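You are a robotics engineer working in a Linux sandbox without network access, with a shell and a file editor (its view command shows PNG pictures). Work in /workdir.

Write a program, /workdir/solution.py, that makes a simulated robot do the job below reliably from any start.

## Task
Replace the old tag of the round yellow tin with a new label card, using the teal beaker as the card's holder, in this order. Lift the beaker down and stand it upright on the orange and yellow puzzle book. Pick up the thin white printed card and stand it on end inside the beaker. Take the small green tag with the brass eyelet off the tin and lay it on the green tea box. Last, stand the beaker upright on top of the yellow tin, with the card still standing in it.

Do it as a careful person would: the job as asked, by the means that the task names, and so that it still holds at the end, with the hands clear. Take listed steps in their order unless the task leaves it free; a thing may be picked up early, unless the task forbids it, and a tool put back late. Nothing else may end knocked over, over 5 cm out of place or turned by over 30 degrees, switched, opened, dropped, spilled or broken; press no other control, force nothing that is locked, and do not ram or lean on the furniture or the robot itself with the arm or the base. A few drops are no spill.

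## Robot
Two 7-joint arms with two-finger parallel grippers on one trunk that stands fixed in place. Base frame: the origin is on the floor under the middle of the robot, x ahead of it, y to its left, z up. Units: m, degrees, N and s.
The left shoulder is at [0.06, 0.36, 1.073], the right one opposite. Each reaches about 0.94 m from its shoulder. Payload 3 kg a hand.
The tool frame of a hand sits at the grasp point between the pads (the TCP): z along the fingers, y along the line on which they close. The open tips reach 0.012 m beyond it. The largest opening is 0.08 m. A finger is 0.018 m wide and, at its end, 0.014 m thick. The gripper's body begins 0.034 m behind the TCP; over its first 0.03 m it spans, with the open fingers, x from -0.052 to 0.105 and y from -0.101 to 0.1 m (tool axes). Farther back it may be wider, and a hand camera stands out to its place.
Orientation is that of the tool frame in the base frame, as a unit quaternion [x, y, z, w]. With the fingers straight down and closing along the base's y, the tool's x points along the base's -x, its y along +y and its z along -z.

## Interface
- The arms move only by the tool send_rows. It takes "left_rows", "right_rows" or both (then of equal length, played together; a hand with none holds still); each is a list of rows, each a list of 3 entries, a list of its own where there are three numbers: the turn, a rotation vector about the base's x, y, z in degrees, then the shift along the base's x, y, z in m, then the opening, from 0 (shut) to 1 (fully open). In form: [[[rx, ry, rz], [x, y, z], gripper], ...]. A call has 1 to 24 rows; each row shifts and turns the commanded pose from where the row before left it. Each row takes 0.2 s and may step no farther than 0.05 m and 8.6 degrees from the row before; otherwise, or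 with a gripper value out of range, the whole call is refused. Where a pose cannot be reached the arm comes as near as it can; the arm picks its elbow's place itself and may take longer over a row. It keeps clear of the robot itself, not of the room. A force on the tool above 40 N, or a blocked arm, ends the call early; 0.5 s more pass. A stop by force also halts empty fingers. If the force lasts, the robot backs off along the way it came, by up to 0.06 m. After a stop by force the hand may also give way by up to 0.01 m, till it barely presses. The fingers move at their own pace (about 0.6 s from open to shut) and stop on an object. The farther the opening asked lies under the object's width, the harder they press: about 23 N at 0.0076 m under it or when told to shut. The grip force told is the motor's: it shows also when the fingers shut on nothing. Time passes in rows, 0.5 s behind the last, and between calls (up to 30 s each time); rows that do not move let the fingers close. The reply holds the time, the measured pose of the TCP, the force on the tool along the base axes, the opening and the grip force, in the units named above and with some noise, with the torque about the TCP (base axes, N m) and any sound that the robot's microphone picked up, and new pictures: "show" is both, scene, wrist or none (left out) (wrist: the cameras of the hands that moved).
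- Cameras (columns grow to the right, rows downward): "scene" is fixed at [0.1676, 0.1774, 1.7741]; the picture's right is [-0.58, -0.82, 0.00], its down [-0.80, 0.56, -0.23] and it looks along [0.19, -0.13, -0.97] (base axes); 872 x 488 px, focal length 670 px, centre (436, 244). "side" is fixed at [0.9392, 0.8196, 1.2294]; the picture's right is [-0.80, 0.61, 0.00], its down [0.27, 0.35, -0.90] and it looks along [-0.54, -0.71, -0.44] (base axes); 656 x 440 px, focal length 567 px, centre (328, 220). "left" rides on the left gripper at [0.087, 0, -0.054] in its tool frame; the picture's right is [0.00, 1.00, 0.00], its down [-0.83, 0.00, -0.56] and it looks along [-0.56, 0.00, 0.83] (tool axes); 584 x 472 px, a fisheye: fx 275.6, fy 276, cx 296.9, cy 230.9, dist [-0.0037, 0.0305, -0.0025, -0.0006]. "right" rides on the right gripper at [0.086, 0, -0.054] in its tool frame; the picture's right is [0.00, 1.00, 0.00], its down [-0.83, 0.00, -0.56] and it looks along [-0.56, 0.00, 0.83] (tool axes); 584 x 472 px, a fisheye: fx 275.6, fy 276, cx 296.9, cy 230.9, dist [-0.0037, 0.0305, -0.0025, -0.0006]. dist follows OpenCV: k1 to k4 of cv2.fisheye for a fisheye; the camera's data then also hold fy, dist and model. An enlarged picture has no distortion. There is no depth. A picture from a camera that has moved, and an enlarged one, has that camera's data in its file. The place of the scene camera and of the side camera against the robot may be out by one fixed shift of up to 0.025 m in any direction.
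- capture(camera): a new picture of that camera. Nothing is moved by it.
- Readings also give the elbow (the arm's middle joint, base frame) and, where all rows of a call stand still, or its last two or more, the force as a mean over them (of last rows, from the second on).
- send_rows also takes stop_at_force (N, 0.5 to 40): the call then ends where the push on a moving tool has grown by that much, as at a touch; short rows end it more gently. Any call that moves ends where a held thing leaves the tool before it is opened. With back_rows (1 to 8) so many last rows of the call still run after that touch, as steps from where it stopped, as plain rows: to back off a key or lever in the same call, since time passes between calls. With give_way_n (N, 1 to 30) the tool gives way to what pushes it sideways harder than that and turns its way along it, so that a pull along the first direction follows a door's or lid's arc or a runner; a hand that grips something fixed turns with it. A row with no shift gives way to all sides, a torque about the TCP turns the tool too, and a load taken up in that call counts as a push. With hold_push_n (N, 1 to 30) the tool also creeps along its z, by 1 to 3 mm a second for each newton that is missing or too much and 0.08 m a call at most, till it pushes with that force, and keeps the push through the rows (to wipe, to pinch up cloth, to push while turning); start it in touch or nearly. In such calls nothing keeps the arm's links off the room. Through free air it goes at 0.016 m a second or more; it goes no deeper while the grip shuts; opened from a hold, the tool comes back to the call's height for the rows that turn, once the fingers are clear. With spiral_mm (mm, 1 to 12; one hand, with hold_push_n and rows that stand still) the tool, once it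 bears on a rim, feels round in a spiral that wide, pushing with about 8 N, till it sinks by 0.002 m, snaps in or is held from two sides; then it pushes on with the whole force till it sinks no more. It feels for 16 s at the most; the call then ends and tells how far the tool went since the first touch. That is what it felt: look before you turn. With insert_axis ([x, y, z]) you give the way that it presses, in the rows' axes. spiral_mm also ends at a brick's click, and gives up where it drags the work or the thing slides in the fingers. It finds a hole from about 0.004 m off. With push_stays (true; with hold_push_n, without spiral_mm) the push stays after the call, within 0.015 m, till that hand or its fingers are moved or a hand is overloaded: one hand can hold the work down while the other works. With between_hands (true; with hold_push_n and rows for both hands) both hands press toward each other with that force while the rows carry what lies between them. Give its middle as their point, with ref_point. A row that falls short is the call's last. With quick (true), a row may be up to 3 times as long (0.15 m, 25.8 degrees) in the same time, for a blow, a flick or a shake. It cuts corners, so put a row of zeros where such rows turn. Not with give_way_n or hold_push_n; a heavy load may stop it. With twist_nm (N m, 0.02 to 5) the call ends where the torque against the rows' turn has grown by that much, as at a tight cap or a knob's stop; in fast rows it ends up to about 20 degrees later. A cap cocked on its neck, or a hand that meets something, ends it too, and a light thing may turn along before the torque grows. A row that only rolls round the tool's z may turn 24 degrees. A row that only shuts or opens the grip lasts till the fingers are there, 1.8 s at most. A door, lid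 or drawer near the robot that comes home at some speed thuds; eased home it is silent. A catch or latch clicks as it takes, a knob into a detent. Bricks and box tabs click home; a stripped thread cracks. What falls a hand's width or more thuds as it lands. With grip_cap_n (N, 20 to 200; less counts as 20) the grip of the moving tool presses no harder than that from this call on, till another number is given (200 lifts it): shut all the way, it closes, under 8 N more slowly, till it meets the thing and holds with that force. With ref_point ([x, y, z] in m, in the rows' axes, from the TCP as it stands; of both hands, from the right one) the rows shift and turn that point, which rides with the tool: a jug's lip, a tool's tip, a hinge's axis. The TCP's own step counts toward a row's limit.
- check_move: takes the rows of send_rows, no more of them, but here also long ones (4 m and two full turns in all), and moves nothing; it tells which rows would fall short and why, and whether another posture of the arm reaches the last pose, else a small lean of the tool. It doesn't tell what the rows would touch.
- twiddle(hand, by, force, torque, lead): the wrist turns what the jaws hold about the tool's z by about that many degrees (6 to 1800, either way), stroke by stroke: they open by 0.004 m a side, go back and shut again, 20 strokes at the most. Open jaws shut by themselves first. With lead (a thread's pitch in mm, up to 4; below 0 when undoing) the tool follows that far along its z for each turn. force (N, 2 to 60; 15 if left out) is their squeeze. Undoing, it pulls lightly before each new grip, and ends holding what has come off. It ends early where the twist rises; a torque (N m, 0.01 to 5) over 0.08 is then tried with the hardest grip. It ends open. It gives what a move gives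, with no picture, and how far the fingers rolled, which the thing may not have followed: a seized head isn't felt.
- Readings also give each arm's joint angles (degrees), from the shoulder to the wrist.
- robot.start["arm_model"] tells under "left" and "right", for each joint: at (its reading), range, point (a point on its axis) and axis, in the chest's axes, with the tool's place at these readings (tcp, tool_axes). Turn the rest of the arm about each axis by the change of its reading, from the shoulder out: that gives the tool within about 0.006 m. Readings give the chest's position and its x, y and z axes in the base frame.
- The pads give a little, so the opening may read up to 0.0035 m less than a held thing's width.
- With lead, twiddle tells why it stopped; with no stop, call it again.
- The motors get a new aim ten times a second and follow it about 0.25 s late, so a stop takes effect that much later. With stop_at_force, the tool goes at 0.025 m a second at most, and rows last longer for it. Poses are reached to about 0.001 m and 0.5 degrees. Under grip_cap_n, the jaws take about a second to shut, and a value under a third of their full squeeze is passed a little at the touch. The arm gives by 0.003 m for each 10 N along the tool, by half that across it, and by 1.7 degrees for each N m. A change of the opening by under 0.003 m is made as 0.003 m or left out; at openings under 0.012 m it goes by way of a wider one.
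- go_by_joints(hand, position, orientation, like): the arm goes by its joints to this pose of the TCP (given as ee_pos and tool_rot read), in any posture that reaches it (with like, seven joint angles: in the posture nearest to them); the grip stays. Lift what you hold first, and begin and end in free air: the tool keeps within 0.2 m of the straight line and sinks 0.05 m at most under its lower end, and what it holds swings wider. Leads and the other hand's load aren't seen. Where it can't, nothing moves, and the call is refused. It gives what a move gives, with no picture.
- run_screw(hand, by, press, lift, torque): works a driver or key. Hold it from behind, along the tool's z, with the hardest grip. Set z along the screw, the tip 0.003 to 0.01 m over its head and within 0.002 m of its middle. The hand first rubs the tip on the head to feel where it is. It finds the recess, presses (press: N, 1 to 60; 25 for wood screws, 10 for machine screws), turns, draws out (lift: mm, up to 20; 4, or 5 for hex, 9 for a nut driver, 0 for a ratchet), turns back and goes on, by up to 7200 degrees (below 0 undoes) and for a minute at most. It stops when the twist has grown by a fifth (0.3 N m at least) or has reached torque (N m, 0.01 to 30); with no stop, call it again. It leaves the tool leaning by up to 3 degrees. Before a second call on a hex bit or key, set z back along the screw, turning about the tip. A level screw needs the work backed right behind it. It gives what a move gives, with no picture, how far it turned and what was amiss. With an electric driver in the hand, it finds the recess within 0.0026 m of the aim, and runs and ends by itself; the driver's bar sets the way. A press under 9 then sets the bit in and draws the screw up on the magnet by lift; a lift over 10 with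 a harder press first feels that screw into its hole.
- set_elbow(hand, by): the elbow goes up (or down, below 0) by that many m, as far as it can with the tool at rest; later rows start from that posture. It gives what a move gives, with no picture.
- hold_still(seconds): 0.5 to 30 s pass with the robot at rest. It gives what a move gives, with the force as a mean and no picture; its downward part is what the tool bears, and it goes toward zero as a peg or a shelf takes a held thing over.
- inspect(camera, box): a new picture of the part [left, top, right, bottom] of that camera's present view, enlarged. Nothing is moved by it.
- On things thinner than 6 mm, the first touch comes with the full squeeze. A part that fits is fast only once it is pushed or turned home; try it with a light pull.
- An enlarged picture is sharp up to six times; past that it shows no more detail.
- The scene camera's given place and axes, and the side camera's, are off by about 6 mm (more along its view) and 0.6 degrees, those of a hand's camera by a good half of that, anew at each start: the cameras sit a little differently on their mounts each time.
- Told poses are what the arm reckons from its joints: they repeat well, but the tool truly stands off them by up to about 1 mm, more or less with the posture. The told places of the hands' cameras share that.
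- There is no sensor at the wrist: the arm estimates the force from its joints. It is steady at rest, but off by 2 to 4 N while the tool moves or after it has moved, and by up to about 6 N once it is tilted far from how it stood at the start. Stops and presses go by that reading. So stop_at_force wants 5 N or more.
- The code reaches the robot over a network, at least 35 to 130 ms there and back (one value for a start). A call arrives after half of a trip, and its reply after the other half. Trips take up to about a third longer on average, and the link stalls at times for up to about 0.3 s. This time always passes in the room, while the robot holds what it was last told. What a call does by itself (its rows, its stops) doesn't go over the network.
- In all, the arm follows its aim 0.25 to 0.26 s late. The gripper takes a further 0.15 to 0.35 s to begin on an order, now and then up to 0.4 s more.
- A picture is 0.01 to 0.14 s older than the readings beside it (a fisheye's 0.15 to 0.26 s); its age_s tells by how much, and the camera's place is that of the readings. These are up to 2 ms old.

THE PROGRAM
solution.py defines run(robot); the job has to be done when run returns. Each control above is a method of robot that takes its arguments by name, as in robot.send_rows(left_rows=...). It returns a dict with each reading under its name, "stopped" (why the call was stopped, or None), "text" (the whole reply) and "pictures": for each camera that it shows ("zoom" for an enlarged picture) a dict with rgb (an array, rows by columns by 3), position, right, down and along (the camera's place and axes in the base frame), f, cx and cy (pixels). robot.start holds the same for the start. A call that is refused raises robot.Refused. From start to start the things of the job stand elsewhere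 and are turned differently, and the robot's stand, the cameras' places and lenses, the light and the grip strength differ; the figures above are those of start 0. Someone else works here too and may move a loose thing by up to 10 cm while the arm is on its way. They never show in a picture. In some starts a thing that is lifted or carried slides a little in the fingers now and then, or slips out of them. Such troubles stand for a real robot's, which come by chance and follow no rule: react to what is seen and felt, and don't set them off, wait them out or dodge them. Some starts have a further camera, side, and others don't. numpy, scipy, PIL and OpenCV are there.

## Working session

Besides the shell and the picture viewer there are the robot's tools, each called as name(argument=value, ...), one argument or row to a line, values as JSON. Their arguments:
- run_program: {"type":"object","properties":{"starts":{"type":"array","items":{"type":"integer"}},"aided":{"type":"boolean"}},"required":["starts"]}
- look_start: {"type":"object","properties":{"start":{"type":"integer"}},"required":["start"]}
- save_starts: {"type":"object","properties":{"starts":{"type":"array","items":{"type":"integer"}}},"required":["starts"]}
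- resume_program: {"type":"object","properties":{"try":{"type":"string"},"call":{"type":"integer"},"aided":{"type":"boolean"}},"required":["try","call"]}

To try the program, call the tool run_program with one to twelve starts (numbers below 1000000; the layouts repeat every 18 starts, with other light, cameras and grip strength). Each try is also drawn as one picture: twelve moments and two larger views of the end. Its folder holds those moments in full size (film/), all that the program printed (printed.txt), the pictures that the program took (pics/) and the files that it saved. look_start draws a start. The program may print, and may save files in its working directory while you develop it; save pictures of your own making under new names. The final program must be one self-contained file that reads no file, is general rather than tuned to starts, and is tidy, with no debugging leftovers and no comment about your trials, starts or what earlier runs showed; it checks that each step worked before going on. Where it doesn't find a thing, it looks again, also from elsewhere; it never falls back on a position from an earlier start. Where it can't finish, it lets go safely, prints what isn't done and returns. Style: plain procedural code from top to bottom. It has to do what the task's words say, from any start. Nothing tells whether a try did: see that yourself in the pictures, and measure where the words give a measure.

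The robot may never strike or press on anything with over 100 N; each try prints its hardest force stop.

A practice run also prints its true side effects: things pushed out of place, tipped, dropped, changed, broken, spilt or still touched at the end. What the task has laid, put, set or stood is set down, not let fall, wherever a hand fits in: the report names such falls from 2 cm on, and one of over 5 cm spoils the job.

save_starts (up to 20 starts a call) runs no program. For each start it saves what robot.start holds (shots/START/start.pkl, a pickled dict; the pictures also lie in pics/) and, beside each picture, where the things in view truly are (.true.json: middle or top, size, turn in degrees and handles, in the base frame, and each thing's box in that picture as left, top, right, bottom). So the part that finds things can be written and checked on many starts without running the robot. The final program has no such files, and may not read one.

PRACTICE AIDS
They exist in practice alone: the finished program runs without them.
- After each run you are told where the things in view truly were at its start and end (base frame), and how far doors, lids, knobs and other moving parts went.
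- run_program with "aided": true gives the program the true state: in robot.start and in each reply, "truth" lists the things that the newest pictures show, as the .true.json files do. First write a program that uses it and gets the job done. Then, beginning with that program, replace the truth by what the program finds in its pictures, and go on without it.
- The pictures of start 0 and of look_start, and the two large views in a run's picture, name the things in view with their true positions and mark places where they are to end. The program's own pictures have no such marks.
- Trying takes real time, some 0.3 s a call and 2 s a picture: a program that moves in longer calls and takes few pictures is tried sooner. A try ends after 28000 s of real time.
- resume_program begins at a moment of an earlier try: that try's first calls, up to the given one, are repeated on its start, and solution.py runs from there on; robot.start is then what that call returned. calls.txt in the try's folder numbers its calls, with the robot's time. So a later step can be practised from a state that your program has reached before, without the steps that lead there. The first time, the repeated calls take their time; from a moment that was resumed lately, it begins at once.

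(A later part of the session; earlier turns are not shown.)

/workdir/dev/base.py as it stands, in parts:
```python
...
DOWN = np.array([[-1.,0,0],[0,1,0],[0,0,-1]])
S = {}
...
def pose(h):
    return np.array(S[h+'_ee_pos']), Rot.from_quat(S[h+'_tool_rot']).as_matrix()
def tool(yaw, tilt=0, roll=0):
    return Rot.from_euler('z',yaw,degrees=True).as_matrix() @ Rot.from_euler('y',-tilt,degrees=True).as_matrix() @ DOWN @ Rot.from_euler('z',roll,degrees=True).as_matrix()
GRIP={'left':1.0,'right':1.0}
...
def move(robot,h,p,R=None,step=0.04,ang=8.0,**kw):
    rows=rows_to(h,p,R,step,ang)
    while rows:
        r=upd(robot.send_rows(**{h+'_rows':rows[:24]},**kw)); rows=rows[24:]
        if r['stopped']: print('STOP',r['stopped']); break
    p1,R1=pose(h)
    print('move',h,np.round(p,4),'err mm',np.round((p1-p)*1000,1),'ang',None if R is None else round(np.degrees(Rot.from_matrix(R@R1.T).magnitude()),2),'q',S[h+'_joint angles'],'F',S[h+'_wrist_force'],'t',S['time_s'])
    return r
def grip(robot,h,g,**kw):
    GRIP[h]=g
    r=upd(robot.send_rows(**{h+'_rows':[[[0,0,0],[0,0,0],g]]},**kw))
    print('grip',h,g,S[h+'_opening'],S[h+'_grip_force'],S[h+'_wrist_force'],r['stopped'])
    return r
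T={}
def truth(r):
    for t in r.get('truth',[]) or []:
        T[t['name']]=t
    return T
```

View /workdir/v/m1.png

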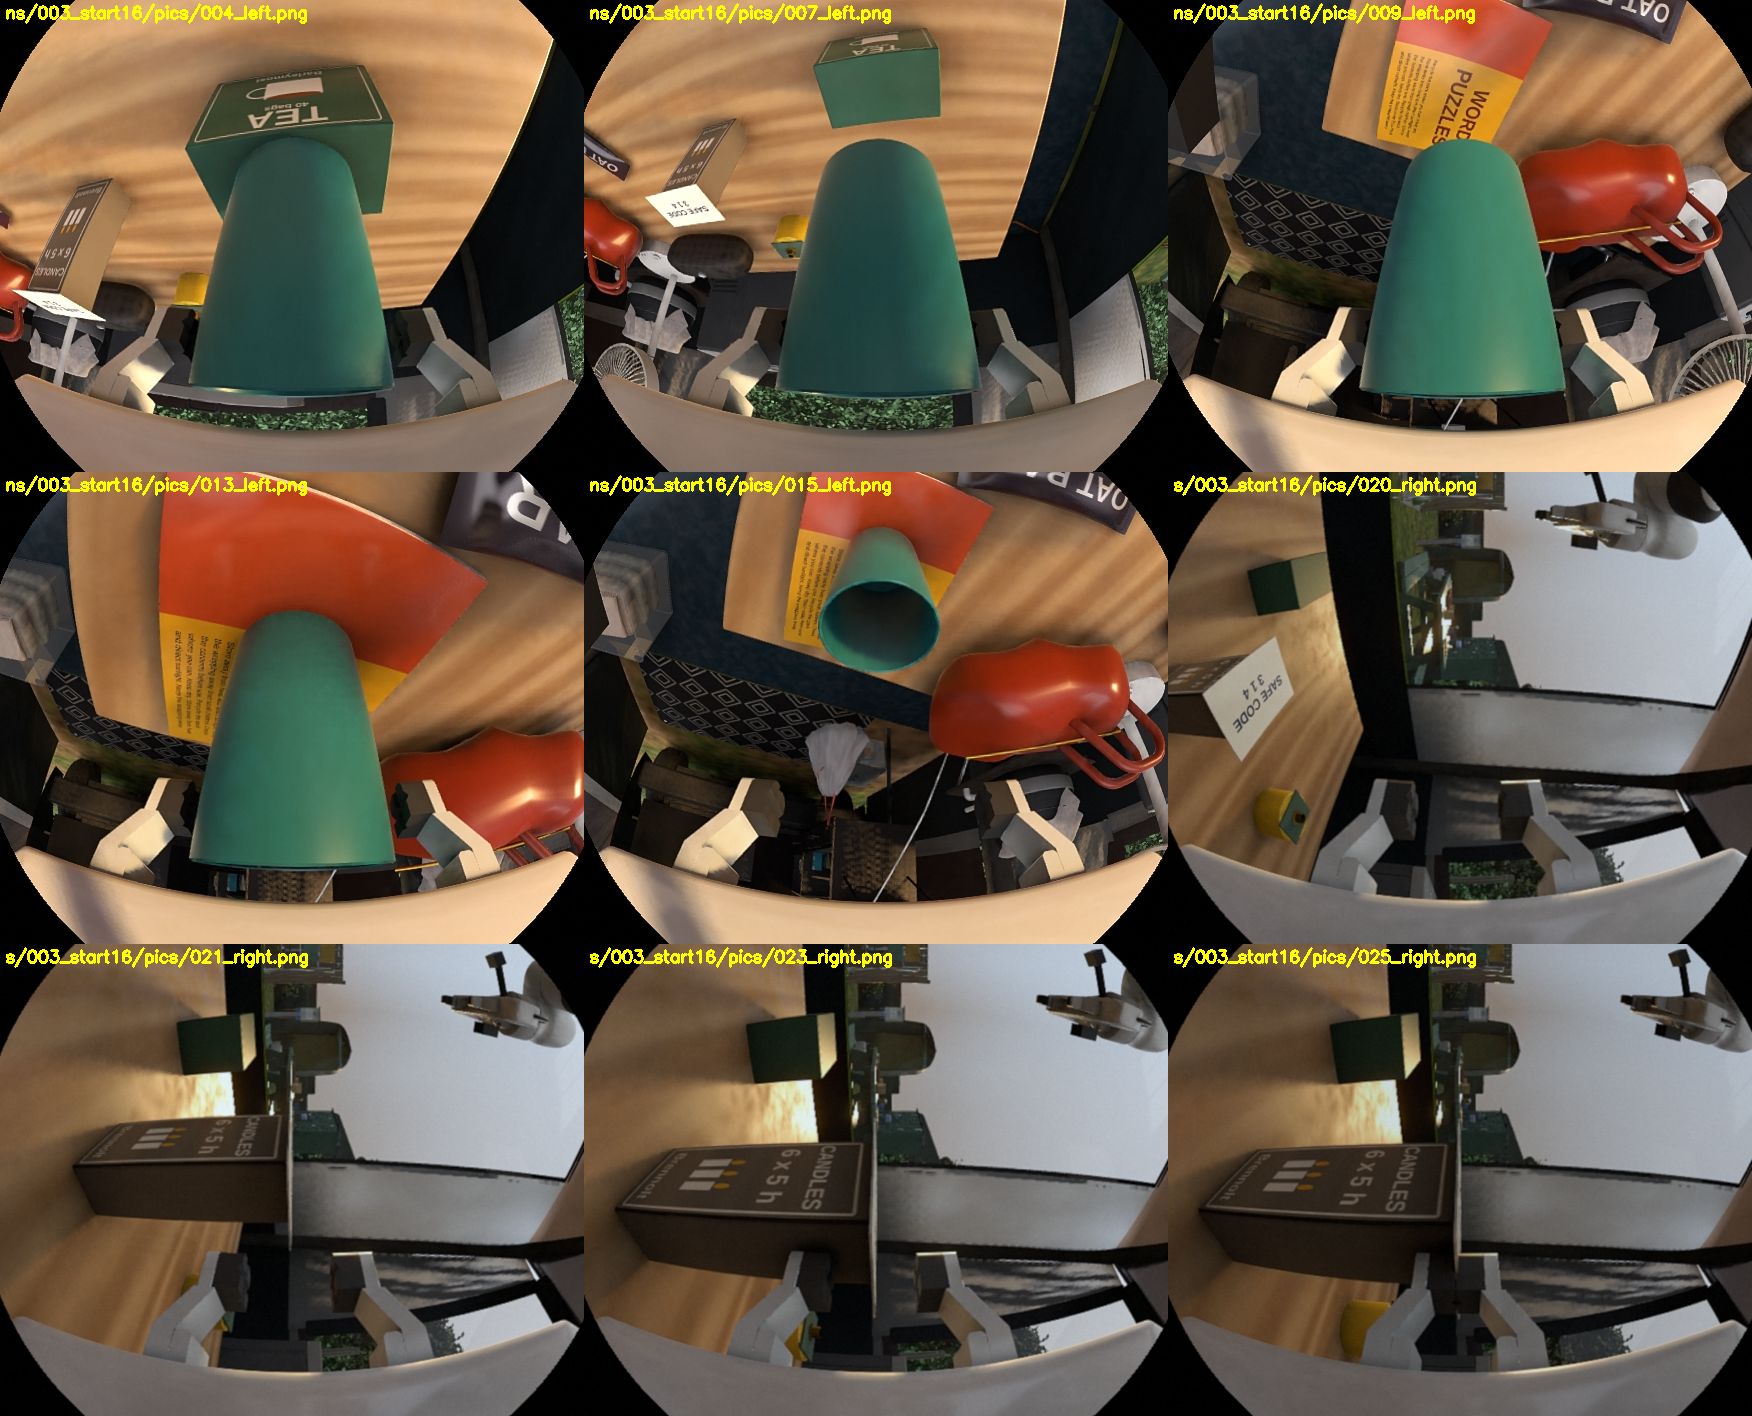

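View /workdir/v/m2.png

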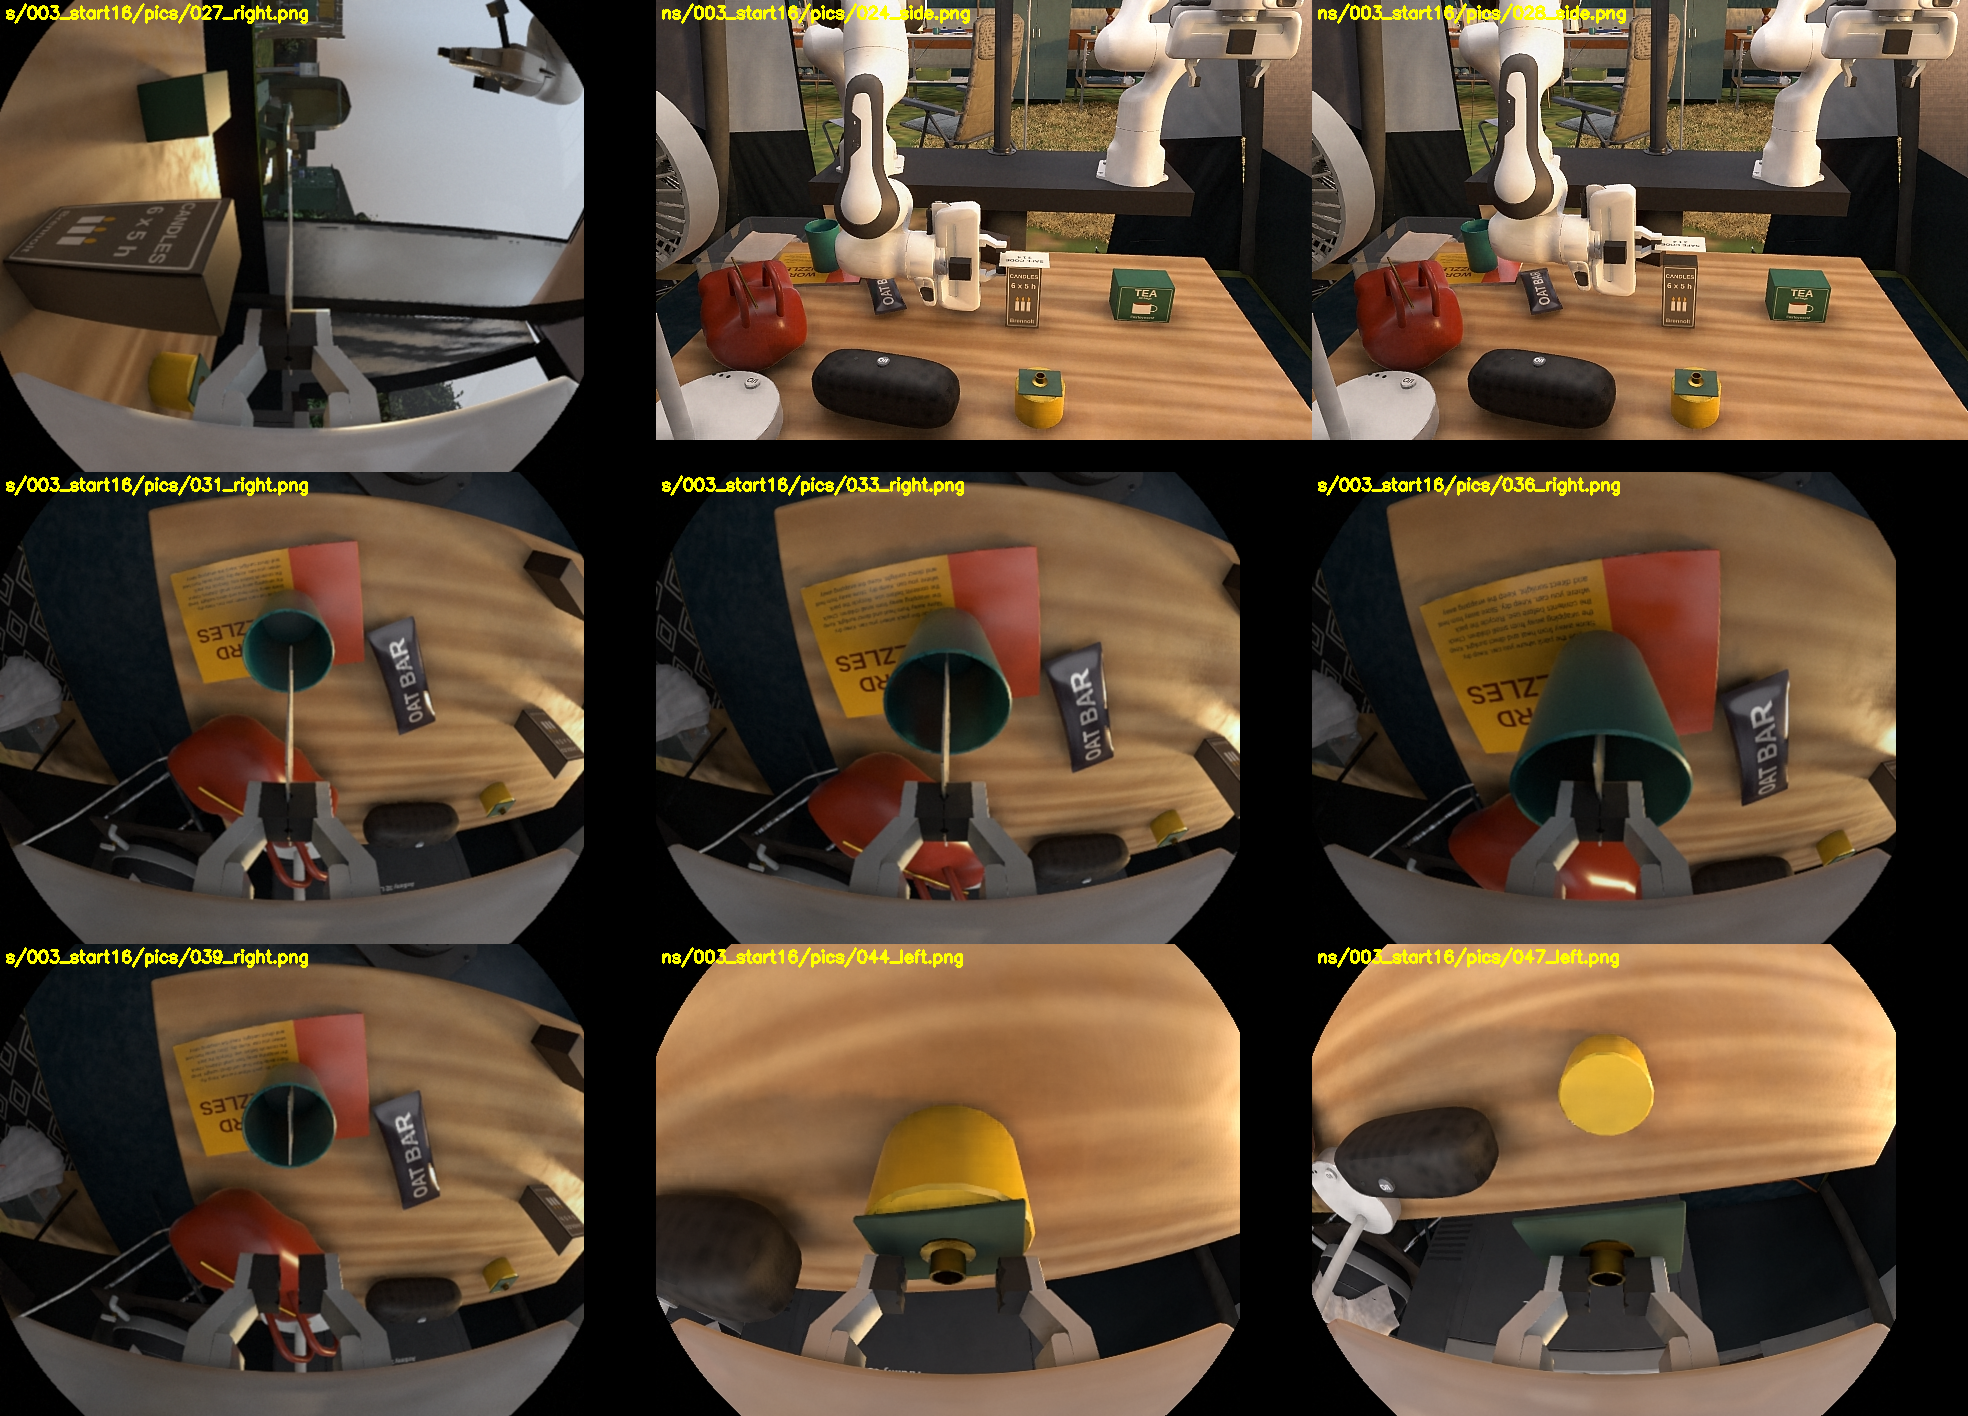

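View /workdir/v/m3.png

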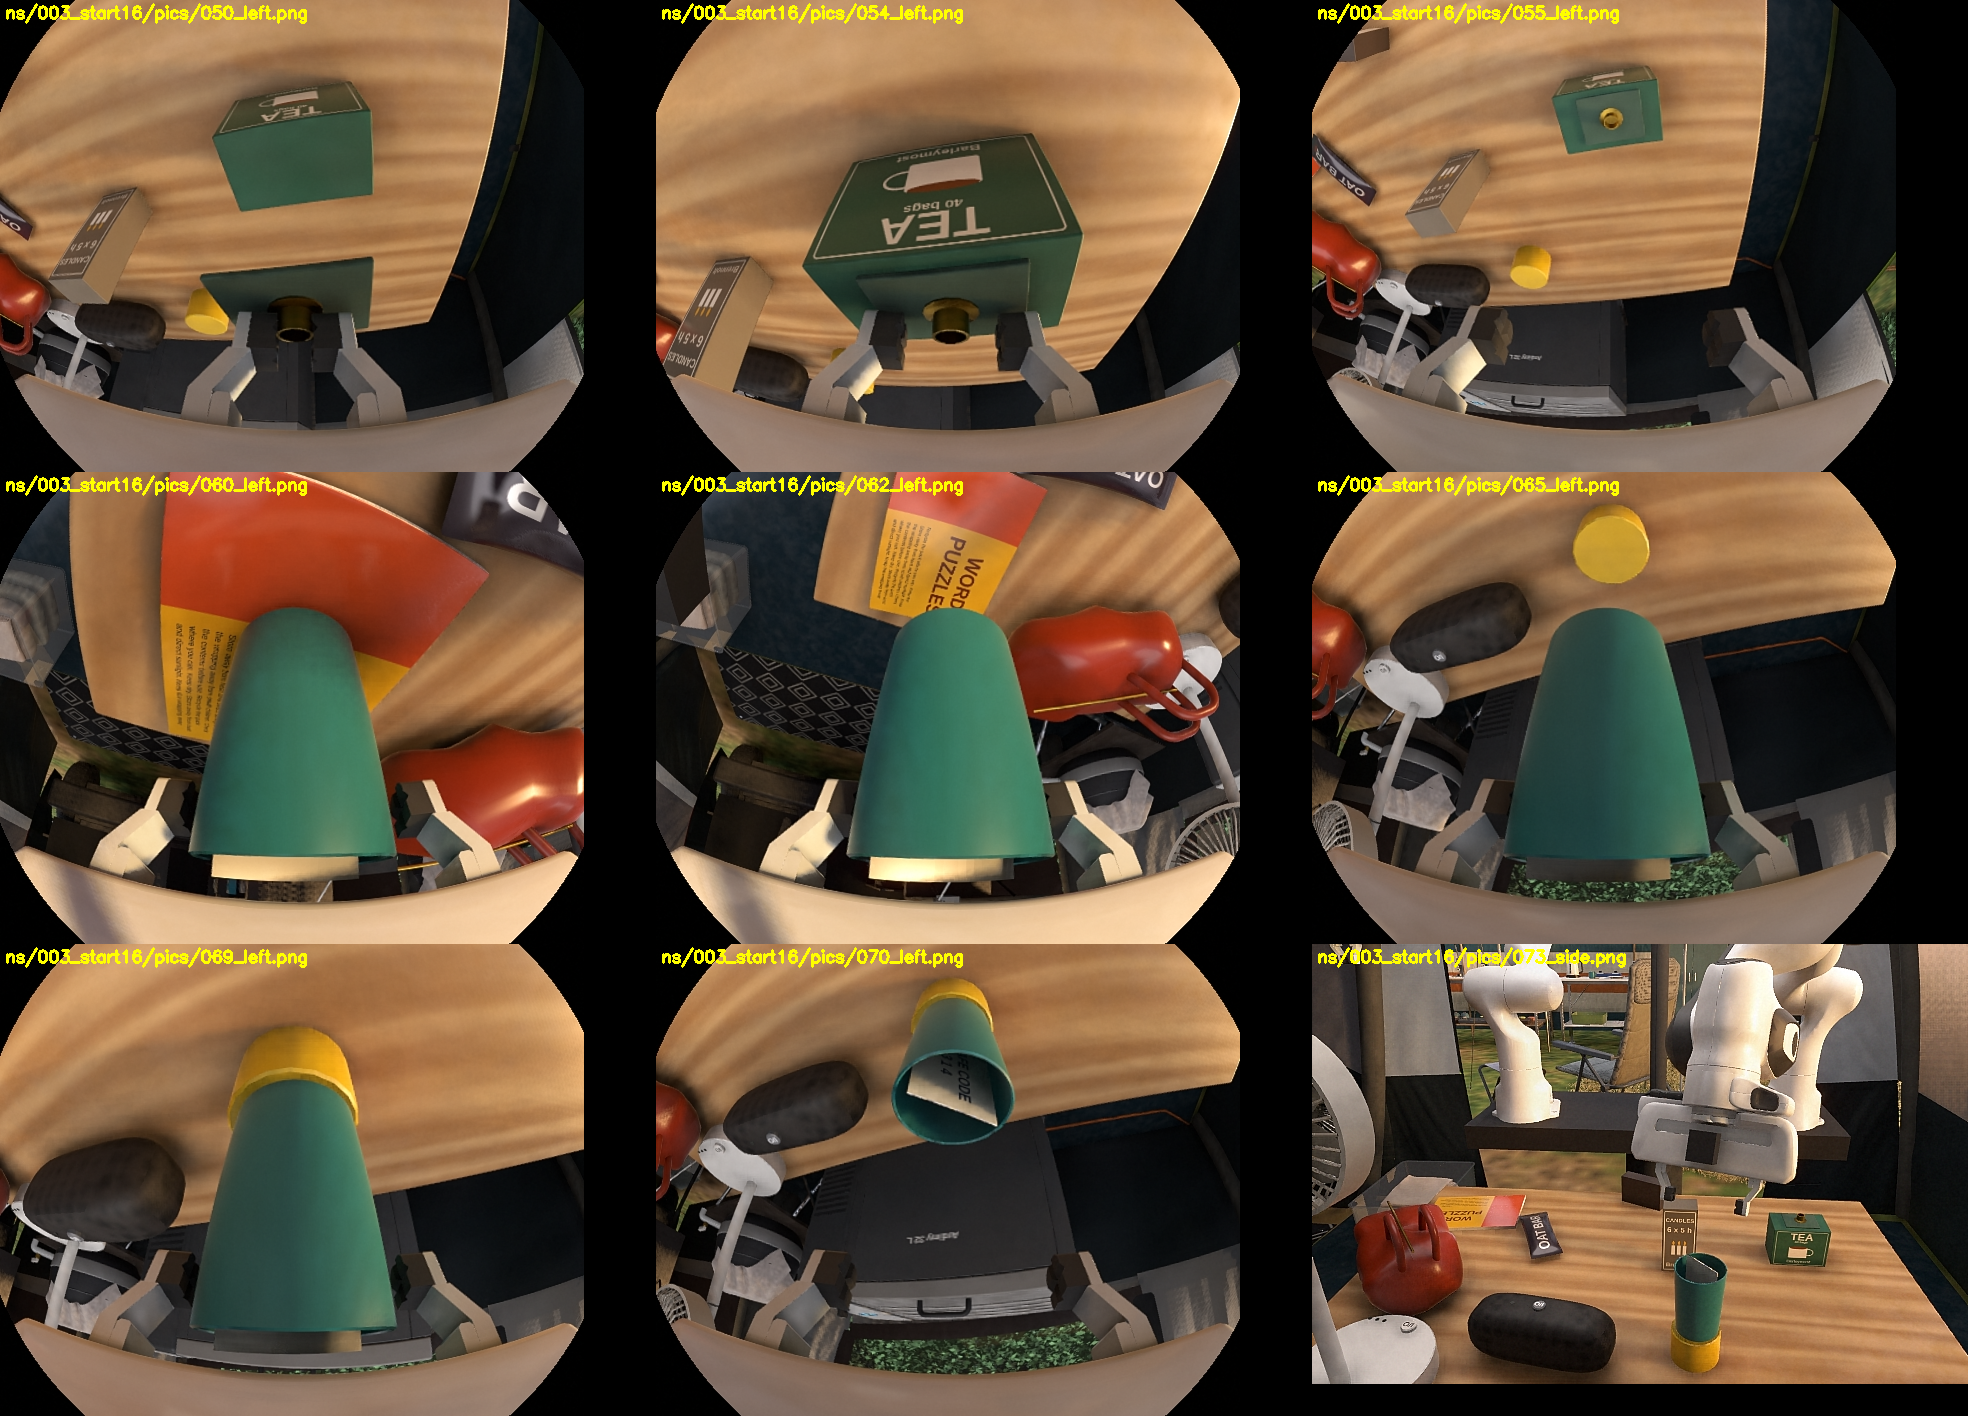

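```bash
cd /workdir; cat > dev/aid1.py <<'E'
SH={'left':np.array([0.06,0.36,1.073]),'right':np.array([0.06,-0.36,1.073])}
def az(h,p): return np.degrees(np.arctan2(p[1]-SH[h][1],p[0]-SH[h][0]))
N={'picnic beaker':'beaker','code card':'card','tarp tab with an open eyelet':'tag','mint tin':'tin','tea box':'tea','puzzle book':'book','candles box':'candles'}
LAST={}
_upd=upd
def upd(r):
    _upd(r); truth(r)
    for n,t in T.items():
        if 'yaw' not in t: continue
        c=np.array(t['centre'])
        if n in LAST and np.linalg.norm(c-LAST[n])>0.0015:
            rel=[np.round((c-np.array(S[h+'_ee_pos']))*1000).astype(int).tolist() for h in('left','right') if np.linalg.norm(c-np.array(S[h+'_ee_pos']))<0.2]
            print('      ~',N.get(n,n),t['centre'],t['yaw'],t['tilt'],'rel',rel, 'open',S['left_opening'],S['right_opening'])
        if n not in LAST or np.linalg.norm(c-LAST[n])>0.0015: LAST[n]=c
    if 'sound' in r['text'] or 'heard' in r['text']: print('SOUND',[l for l in r['text'].split('\n') if 'sound' in l or 'heard' in l])
    return r
def C(n): return np.array(T[n]['centre'])
UP=np.array([0,0,1.])
def carry_beaker(robot,dstf,tilt,depth):
    h='left'; b=C('picnic beaker'); g=b+UP*(0.05-depth)
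    move(robot,h,g+UP*0.08,tool(az(h,b),tilt),show='wrist')
    b=C('picnic beaker'); g=b+UP*(0.05-depth)
    move(robot,h,g+UP*0.04,tool(az(h,b),tilt))
    move(robot,h,g,tool(az(h,b),tilt),step=0.02)
    grip(robot,h,0.0)
    up=g.copy(); up[2]=0.90
    move(robot,h,up,tool(az(h,b),tilt),step=0.02)
    d=dstf()+UP*(0.1-depth)
    up=d.copy(); up[2]=0.90
    move(robot,h,up,tool(az(h,d),tilt),step=0.03,show='both')
    if S[h+'_opening']<0.05 or S.get('stopped'): raise Exception('lost')
    d=dstf()+UP*(0.1-depth)
    move(robot,h,d+UP*0.025,tool(az(h,d),tilt),step=0.02)
    r=move(robot,h,d-UP*0.008,tool(az(h,d),tilt),step=0.004,stop_at_force=6)
    grip(robot,h,1.0)
    move(robot,h,pose(h)[0]+UP*0.12,None)
def run(robot):
    upd(robot.start)
    move(robot,'right',[0.25,-0.65,1.15],DOWN,show='both')
    carry_beaker(robot,lambda:C('puzzle book')+[0,0.02,0.004],20,0.017)
    move(robot,'left',[0.45,0.4,1.05],DOWN)
    h='right'; c=C('code card'); c[2]=0.7604
    H=Rot.from_euler('x',90,degrees=True).as_matrix()@DOWN
    move(robot,h,[0.45,-0.2,1.05],DOWN,show='both')
    GRIP[h]=0.4
    g=c+[0,-0.0425-0.002,0]
    move(robot,h,g+[0,-0.04,0.15],H)
    c=C('code card'); c[2]=0.7604;g=c+[0,-0.0425-0.002,0]
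    move(robot,h,g+[0,-0.04,0],H,step=0.02)
    move(robot,h,g,H,step=0.01)
    grip(robot,h,0.0)
    move(robot,h,g+[0,0,0.03],H,step=0.01)
    move(robot,h,g+[0,0,0.15],H,step=0.02)
    b=C('picnic beaker')
    move(robot,h,b+[0,0,0.05+0.086+0.05],DOWN,show='both')
    b=C('picnic beaker')
    move(robot,h,b+[0,0,0.05+0.086+0.02],DOWN)
    move(robot,h,b+[0,0,0.05+0.086-0.071],DOWN,step=0.01,stop_at_force=5)
    grip(robot,h,0.1)
    move(robot,h,pose(h)[0]+UP*0.12,None,step=0.02)
    move(robot,'right',[0.25,-0.65,1.15],DOWN,show='both')
    h='left'; t=C('tarp tab with an open eyelet'); g=t.copy(); g[2]=0.684+0.012+0.003
    GRIP[h]=0.45
    move(robot,h,g+UP*0.12,tool(-10,10))
    t=C('tarp tab with an open eyelet'); g=t.copy(); g[2]=0.684+0.012+0.003
    move(robot,h,g+UP*0.03,tool(-10,10),step=0.02)
    move(robot,h,g,tool(-10,10),step=0.02)
    grip(robot,h,0.0)
    move(robot,h,g+UP*0.12,tool(-10,10),step=0.02)
    d=C('tea box'); d[2]=g[2]+0.025
    move(robot,h,d+UP*0.1,tool(-10,10))
    d=C('tea box'); d[2]=g[2]+0.025
    move(robot,h,d+UP*0.01,tool(-10,10),step=0.02)
    move(robot,h,d-UP*0.008,tool(-10,10),step=0.004,stop_at_force=6)
    grip(robot,h,0.45)
    GRIP[h]=1
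    move(robot,h,d+UP*0.2,tool(-10,10),show='both')
    b=C('picnic beaker')
    move(robot,h,b+UP*0.2,tool(az(h,b),20))
    carry_beaker(robot,lambda:C('mint tin')+[0,0,0.025],20,0.013)
    move(robot,'left',[0.45,0.4,1.05],DOWN,show='both')
E
cat dev/base.py dev/aid1.py | sed "s/print('move',h,np.round(p,4).*/print('move',h,np.round(p,3),'t',S['time_s'])/" > solution.py
```

```text
(no output)
```

run_program(
  starts=[0,1,2,3,4,5,6,7,8,9,10,11],
  aided=true,
)

```text
start 0: the program ran to its end; ended at 100 s after 47 calls; force stops 0; side effects: none; picture: runs/004_start0/film.png
truly, at the start (base frame, m): picnic beaker middle [0.48, 0.445, 0.755], turned -90.0 degrees; puzzle book middle [0.373, -0.224, 0.634], turned -82.0 degrees; code card middle [0.53, 0.225, 0.76], turned -90.0 degrees; tarp tab with an open eyelet middle [0.745, 0.251, 0.687], turned -90.0 degrees; tea box middle [0.48, 0.445, 0.667], turned -90.0 degrees; mint tin middle [0.745, 0.251, 0.655], turned -90.0 degrees; fan rotor middle [0.821, -0.219, 0.996], turned to 0.0 degrees (shut 0.0, open 360.0); cordless fan middle [0.822, -0.214, 0.867], turned -98.0 degrees; speaker key middle [0.762, 0.034, 0.716], slid to -0.0 (shut 0.0, open 0.003)
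truly, at the end (base frame, m): picnic beaker middle [0.745, 0.251, 0.73], turned -111.0 degrees; puzzle book middle [0.373, -0.224, 0.634], turned -82.0 degrees; code card middle [0.744, 0.252, 0.746], turned 64.0 degrees; tarp tab with an open eyelet middle [0.48, 0.445, 0.712], turned -91.0 degrees; tea box middle [0.48, 0.445, 0.667], turned -90.0 degrees; mint tin middle [0.745, 0.251, 0.655], turned -90.0 degrees; candles box middle [0.53, 0.225, 0.695], turned -90.0 degrees
truly, parts that move: fan rotor turns from 0 (shut) to 360 (open) degrees: 0 at the start, 0 to 0 on the way, 0 at the end; speaker key slides from 0 (shut) to 3 (open) mm: -0 at the start, -0 to -0 on the way, -0 at the end; fan speed key slides from 0 (shut) to 3 (open) mm: -0 at the start, -0 to -0 on the way, -0 at the end
.2
      ~ card [0.373, -0.204, 0.709] 38.0 90 rel [[0, 0, -44]] open 0.08 0.0006
move right [ 0.373 -0.204  0.753] t 49.4
      ~ card [0.373, -0.203, 0.704] 11.0 90 rel [[0, 1, -49]] open 0.08 0.0074
grip right 0.1 0.0074 0.1 [0.2, -1.4, -1.0] None
move right [ 0.373 -0.204  0.873] t 52.3
move right [ 0.25 -0.65  1.15] t 55.7
move left [0.745 0.251 0.819] t 58.5
move left [0.745 0.251 0.729] t 60.1
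move left [0.745 0.251 0.699] t 61.1
grip left 0.0 0.0131 22.9 [0.5, 1.5, 1.1] None
      ~ tag [0.744, 0.251, 0.808] -91.0 0 rel [[0, 0, -11]] open 0.0131 0.0074
move left [0.745 0.251 0.819] t 64.4
      ~ tag [0.48, 0.445, 0.812] -90.0 0 rel [[0, 0, -11]] open 0.0131 0.0074
move left [0.48  0.445 0.824] t 66.8
      ~ tag [0.481, 0.445, 0.724] -90.0 0 rel [[1, 0, -10]] open 0.0131 0.0074
move left [0.48  0.445 0.734] t 68.3
      ~ tag [0.48, 0.445, 0.712] -91.0 0 rel [[0, 0, -11]] open 0.0131 0.0074
STOP stopped in row 5 (left hand): the force on the tool changed by as much as was asked; the commanded pose now lies on the row's line, as far along as the tool got
move left [0.48  0.445 0.716] t 69.9
grip left 0.45 0.0362 0.0 [-0.5, 0.1, 1.0] None
move left [0.48  0.445 0.924] t 73.7
move left [ 0.373 -0.204  0.888] t 77.8
move left [ 0.373 -0.204  0.805] t 79.1
move left [ 0.373 -0.204  0.765] t 80.2
move left [ 0.373 -0.204  0.725] t 82.2
grip left 0.0 0.067 22.9 [-2.2, 1.7, 1.7] None
      ~ beaker [0.372, -0.203, 0.863] -163.0 0 rel [[-1, 1, -37]] open 0.067 0.0074
      ~ card [0.373, -0.202, 0.879] -28.0 89 rel [[0, 2, -21]] open 0.067 0.0074
move left [ 0.373 -0.204  0.9  ] t 86.2
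      ~ beaker [0.744, 0.249, 0.863] -111.0 1 rel [[-1, -1, -37]] open 0.0672 0.0074
      ~ card [0.743, 0.25, 0.879] 70.0 90 rel [[-2, 1, -21]] open 0.0672 0.0074
move left [0.745 0.251 0.9  ] t 90.8
      ~ beaker [0.744, 0.252, 0.755] -111.0 0 rel [[-1, 0, -37]] open 0.0672 0.0074
      ~ card [0.744, 0.253, 0.771] 34.0 90 rel [[-1, 1, -21]] open 0.0672 0.0074
move left [0.745 0.251 0.792] t 92.6
      ~ beaker [0.745, 0.251, 0.73] -111.0 0 rel [[-1, 0, -37]] open 0.0672 0.0074
      ~ card [0.744, 0.252, 0.746] 31.0 90 rel [[-2, 1, -21]] open 0.0672 0.0074
STOP stopped in row 9 (left hand): the force on the tool changed by as much as was asked; the commanded pose now lies on the row's line, as far along as the tool got
move left [0.745 0.251 0.759] t 94.9
grip left 1.0 0.08 0.0 [-2.0, 1.1, 0.7] None
move left [0.746 0.251 0.888] t 97.2
move left [0.45 0.4  1.05] t 99.8

start 1: the program ran to its end; ended at 103 s after 47 calls; force stops 0; side effects: none; picture: runs/004_start1/film.png
truly, at the start (base frame, m): picnic beaker middle [0.48, 0.345, 0.755], turned -90.0 degrees; puzzle book middle [0.373, -0.324, 0.634], turned -82.0 degrees; code card middle [0.53, 0.125, 0.76], turned -90.0 degrees; tarp tab with an open eyelet middle [0.745, 0.151, 0.687], turned -90.0 degrees; tea box middle [0.48, 0.345, 0.667], turned -90.0 degrees; mint tin middle [0.745, 0.151, 0.655], turned -90.0 degrees; speaker key middle [0.762, -0.065, 0.716], slid to -0.0 (shut 0.0, open 0.003); fan rotor middle [0.821, -0.319, 0.996], turned to 0.0 degrees (shut 0.0, open 360.0); candles box middle [0.53, 0.125, 0.695], turned -90.0 degrees; cordless fan middle [0.822, -0.313, 0.867], turned -98.0 degrees; portable speaker middle [0.762, -0.065, 0.672], turned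 -98.0 degrees; snack packet middle [0.456, -0.155, 0.64], turned -65.0 degrees; low bamboo table middle [0.58, 0.045, 0.316], turned -90.0 degrees; fan speed key middle [0.764, -0.26, 0.667], slid to -0.0 (shut 0.0, open 0.003)
truly, at the end (base frame, m): picnic beaker middle [0.745, 0.15, 0.73], turned -105.0 degrees; puzzle book middle [0.373, -0.324, 0.634], turned -82.0 degrees; code card middle [0.746, 0.15, 0.735], turned -13.0 degrees; tarp tab with an open eyelet middle [0.482, 0.345, 0.712], turned -90.0 degrees; tea box middle [0.48, 0.345, 0.667], turned -90.0 degrees; mint tin middle [0.745, 0.151, 0.655], turned -90.0 degrees
truly, parts that move: speaker key slides from 0 (shut) to 3 (open) mm: -0 at the start, -0 to -0 on the way, -0 at the end; fan rotor turns from 0 (shut) to 360 (open) degrees: 0 at the start, 0 to 0 on the way, 0 at the end; fan speed key slides from 0 (shut) to 3 (open) mm: -0 at the start, -0 to -0 on the way, -0 at the end
d [0.373, -0.304, 0.709] -84.0 90 rel [[0, 0, -45]] open 0.0798 0.0008
move right [ 0.373 -0.304  0.753] t 50.9
      ~ card [0.373, -0.304, 0.693] -58.0 89 rel [[0, 0, -60]] open 0.0798 0.0072
grip right 0.1 0.0072 0.1 [0.6, -1.7, -0.9] None
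move right [ 0.373 -0.304  0.873] t 53.9
move right [ 0.25 -0.65  1.15] t 57.3
move left [0.745 0.151 0.819] t 60.4
move left [0.745 0.151 0.729] t 62.0
move left [0.745 0.151 0.699] t 63.0
grip left 0.0 0.0129 44.6 [1.1, 1.3, 0.8] None
      ~ tag [0.746, 0.151, 0.808] -90.0 1 rel [[1, 0, -11]] open 0.0129 0.0072
move left [0.745 0.151 0.819] t 66.1
      ~ tag [0.48, 0.345, 0.813] -90.0 1 rel [[1, 0, -12]] open 0.0129 0.0072
move left [0.48  0.345 0.824] t 68.5
      ~ tag [0.482, 0.344, 0.723] -90.0 0 rel [[1, -1, -11]] open 0.0129 0.0072
move left [0.48  0.345 0.734] t 70.1
      ~ tag [0.482, 0.345, 0.712] -90.0 0 rel [[1, 0, -11]] open 0.0129 0.0072
STOP stopped in row 5 (left hand): the force on the tool changed by as much as was asked; the commanded pose now lies on the row's line, as far along as the tool got
move left [0.48  0.345 0.716] t 71.8
grip left 0.45 0.0357 0.0 [-0.1, 0.0, -0.2] None
move left [0.48  0.345 0.924] t 75.0
move left [ 0.373 -0.304  0.888] t 79.8
move left [ 0.373 -0.304  0.805] t 81.8
move left [ 0.373 -0.304  0.765] t 83.3
move left [ 0.373 -0.304  0.725] t 84.3
grip left 0.0 0.0692 44.4 [0.7, 0.8, -0.7] None
      ~ beaker [0.372, -0.304, 0.864] -153.0 0 rel [[0, 0, -36]] open 0.0692 0.0072
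      ~ card [0.372, -0.304, 0.869] -85.0 89 rel [[0, 0, -31]] open 0.0692 0.0072
move left [ 0.373 -0.304  0.9  ] t 88.9
      ~ beaker [0.745, 0.152, 0.864] -105.0 0 rel [[0, 0, -36]] open 0.0692 0.0072
      ~ card [0.745, 0.152, 0.869] -54.0 89 rel [[0, 0, -31]] open 0.0692 0.0072
move left [0.745 0.151 0.9  ] t 93.5
      ~ beaker [0.744, 0.15, 0.756] -105.0 0 rel [[-1, -1, -36]] open 0.0692 0.0072
      ~ card [0.744, 0.15, 0.761] -21.0 89 rel [[-1, -1, -31]] open 0.0692 0.0072
move left [0.745 0.151 0.792] t 95.6
      ~ beaker [0.745, 0.15, 0.73] -105.0 0 rel [[-1, -1, -36]] open 0.0692 0.0072
      ~ card [0.746, 0.15, 0.735] -19.0 89 rel [[0, -1, -31]] open 0.0692 0.0072
STOP stopped in row 9 (left hand): the force on the tool changed by as much as was asked; the commanded pose now lies on the row's line, as far along as the tool got
move left [0.745 0.151 0.759] t 98.0
grip left 1.0 0.0802 0.0 [0.9, 1.3, 1.5] None
move left [0.746 0.15  0.886] t 100.4
move left [0.45 0.4  1.05] t 103.2

start 2: the program ran to its end; ended at 105 s after 47 calls; force stops 0; side effects: none; picture: runs/004_start2/film.png
truly, at the start (base frame, m): picnic beaker middle [0.48, 0.345, 0.755], turned -90.0 degrees; puzzle book middle [0.373, -0.324, 0.634], turned -82.0 degrees; code card middle [0.53, 0.125, 0.76], turned -90.0 degrees; tarp tab with an open eyelet middle [0.745, 0.151, 0.687], turned -90.0 degrees; tea box middle [0.48, 0.345, 0.667], turned -90.0 degrees; mint tin middle [0.745, 0.151, 0.655], turned -90.0 degrees; fan rotor middle [0.821, -0.319, 0.996], turned to 0.0 degrees (shut 0.0, open 360.0); cordless fan middle [0.822, -0.314, 0.867], turned -98.0 degrees; speaker key middle [0.762, -0.066, 0.716], slid to -0.0 (shut 0.0, open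 0.003); candles box middle [0.53, 0.125, 0.695], turned -90.0 degrees
truly, at the end (base frame, m): picnic beaker middle [0.745, 0.152, 0.73], turned -105.0 degrees; puzzle book middle [0.373, -0.324, 0.634], turned -82.0 degrees; code card middle [0.744, 0.152, 0.735], turned 143.0 degrees; tarp tab with an open eyelet middle [0.48, 0.346, 0.712], turned -90.0 degrees; tea box middle [0.48, 0.345, 0.667], turned -90.0 degrees; mint tin middle [0.745, 0.151, 0.655], turned -90.0 degrees
truly, parts that move: fan rotor turns from 0 (shut) to 360 (open) degrees: 0 at the start, 0 to 0 on the way, 0 at the end; speaker key slides from 0 (shut) to 3 (open) mm: -0 at the start, -0 to -0 on the way, -0 at the end; fan speed key slides from 0 (shut) to 3 (open) mm: -0 at the start, -0 to -0 on the way, -0 at the end
      ~ card [0.373, -0.303, 0.709] -134.0 90 rel [[0, 1, -44]] open 0.0798 0.0005
move right [ 0.373 -0.304  0.753] t 53.3
      ~ card [0.373, -0.303, 0.693] 94.0 90 rel [[0, 1, -60]] open 0.0798 0.0073
grip right 0.1 0.0073 0.1 [0.5, 1.7, 0.7] None
move right [ 0.373 -0.304  0.873] t 56.4
move right [ 0.25 -0.65  1.15] t 59.8
move left [0.745 0.151 0.819] t 62.9
move left [0.745 0.151 0.729] t 64.6
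move left [0.745 0.151 0.699] t 65.6
grip left 0.0 0.0127 42.9 [-1.8, 3.2, 1.1] None
      ~ tag [0.746, 0.151, 0.808] -91.0 0 rel [[0, 0, -12]] open 0.0127 0.0073
move left [0.745 0.151 0.819] t 68.9
      ~ tag [0.481, 0.344, 0.812] -90.0 0 rel [[1, 0, -12]] open 0.0127 0.0073
move left [0.48  0.345 0.824] t 71.3
      ~ tag [0.48, 0.344, 0.722] -90.0 0 rel [[0, -1, -12]] open 0.0127 0.0073
move left [0.48  0.345 0.734] t 73.0
      ~ tag [0.48, 0.346, 0.712] -90.0 0 rel [[0, 0, -11]] open 0.0127 0.0073
STOP stopped in row 5 (left hand): the force on the tool changed by as much as was asked; the commanded pose now lies on the row's line, as far along as the tool got
move left [0.48  0.345 0.716] t 74.7
grip left 0.45 0.0357 0.0 [-0.1, 3.1, 1.6] None
move left [0.48  0.345 0.924] t 78.0
move left [ 0.373 -0.304  0.888] t 82.5
move left [ 0.373 -0.304  0.805] t 83.9
move left [ 0.373 -0.304  0.765] t 84.8
move left [ 0.373 -0.304  0.725] t 86.0
grip left 0.0 0.0683 42.7 [0.5, 2.5, -1.3] None
      ~ beaker [0.373, -0.304, 0.865] -152.0 0 rel [[0, 0, -35]] open 0.0683 0.0073
      ~ card [0.373, -0.304, 0.87] 50.0 90 rel [[0, 0, -30]] open 0.0683 0.0073
move left [ 0.373 -0.304  0.9  ] t 90.2
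      ~ beaker [0.746, 0.151, 0.864] -105.0 0 rel [[0, 0, -35]] open 0.0683 0.0073
      ~ card [0.746, 0.151, 0.869] 167.0 90 rel [[0, 0, -30]] open 0.0683 0.0073
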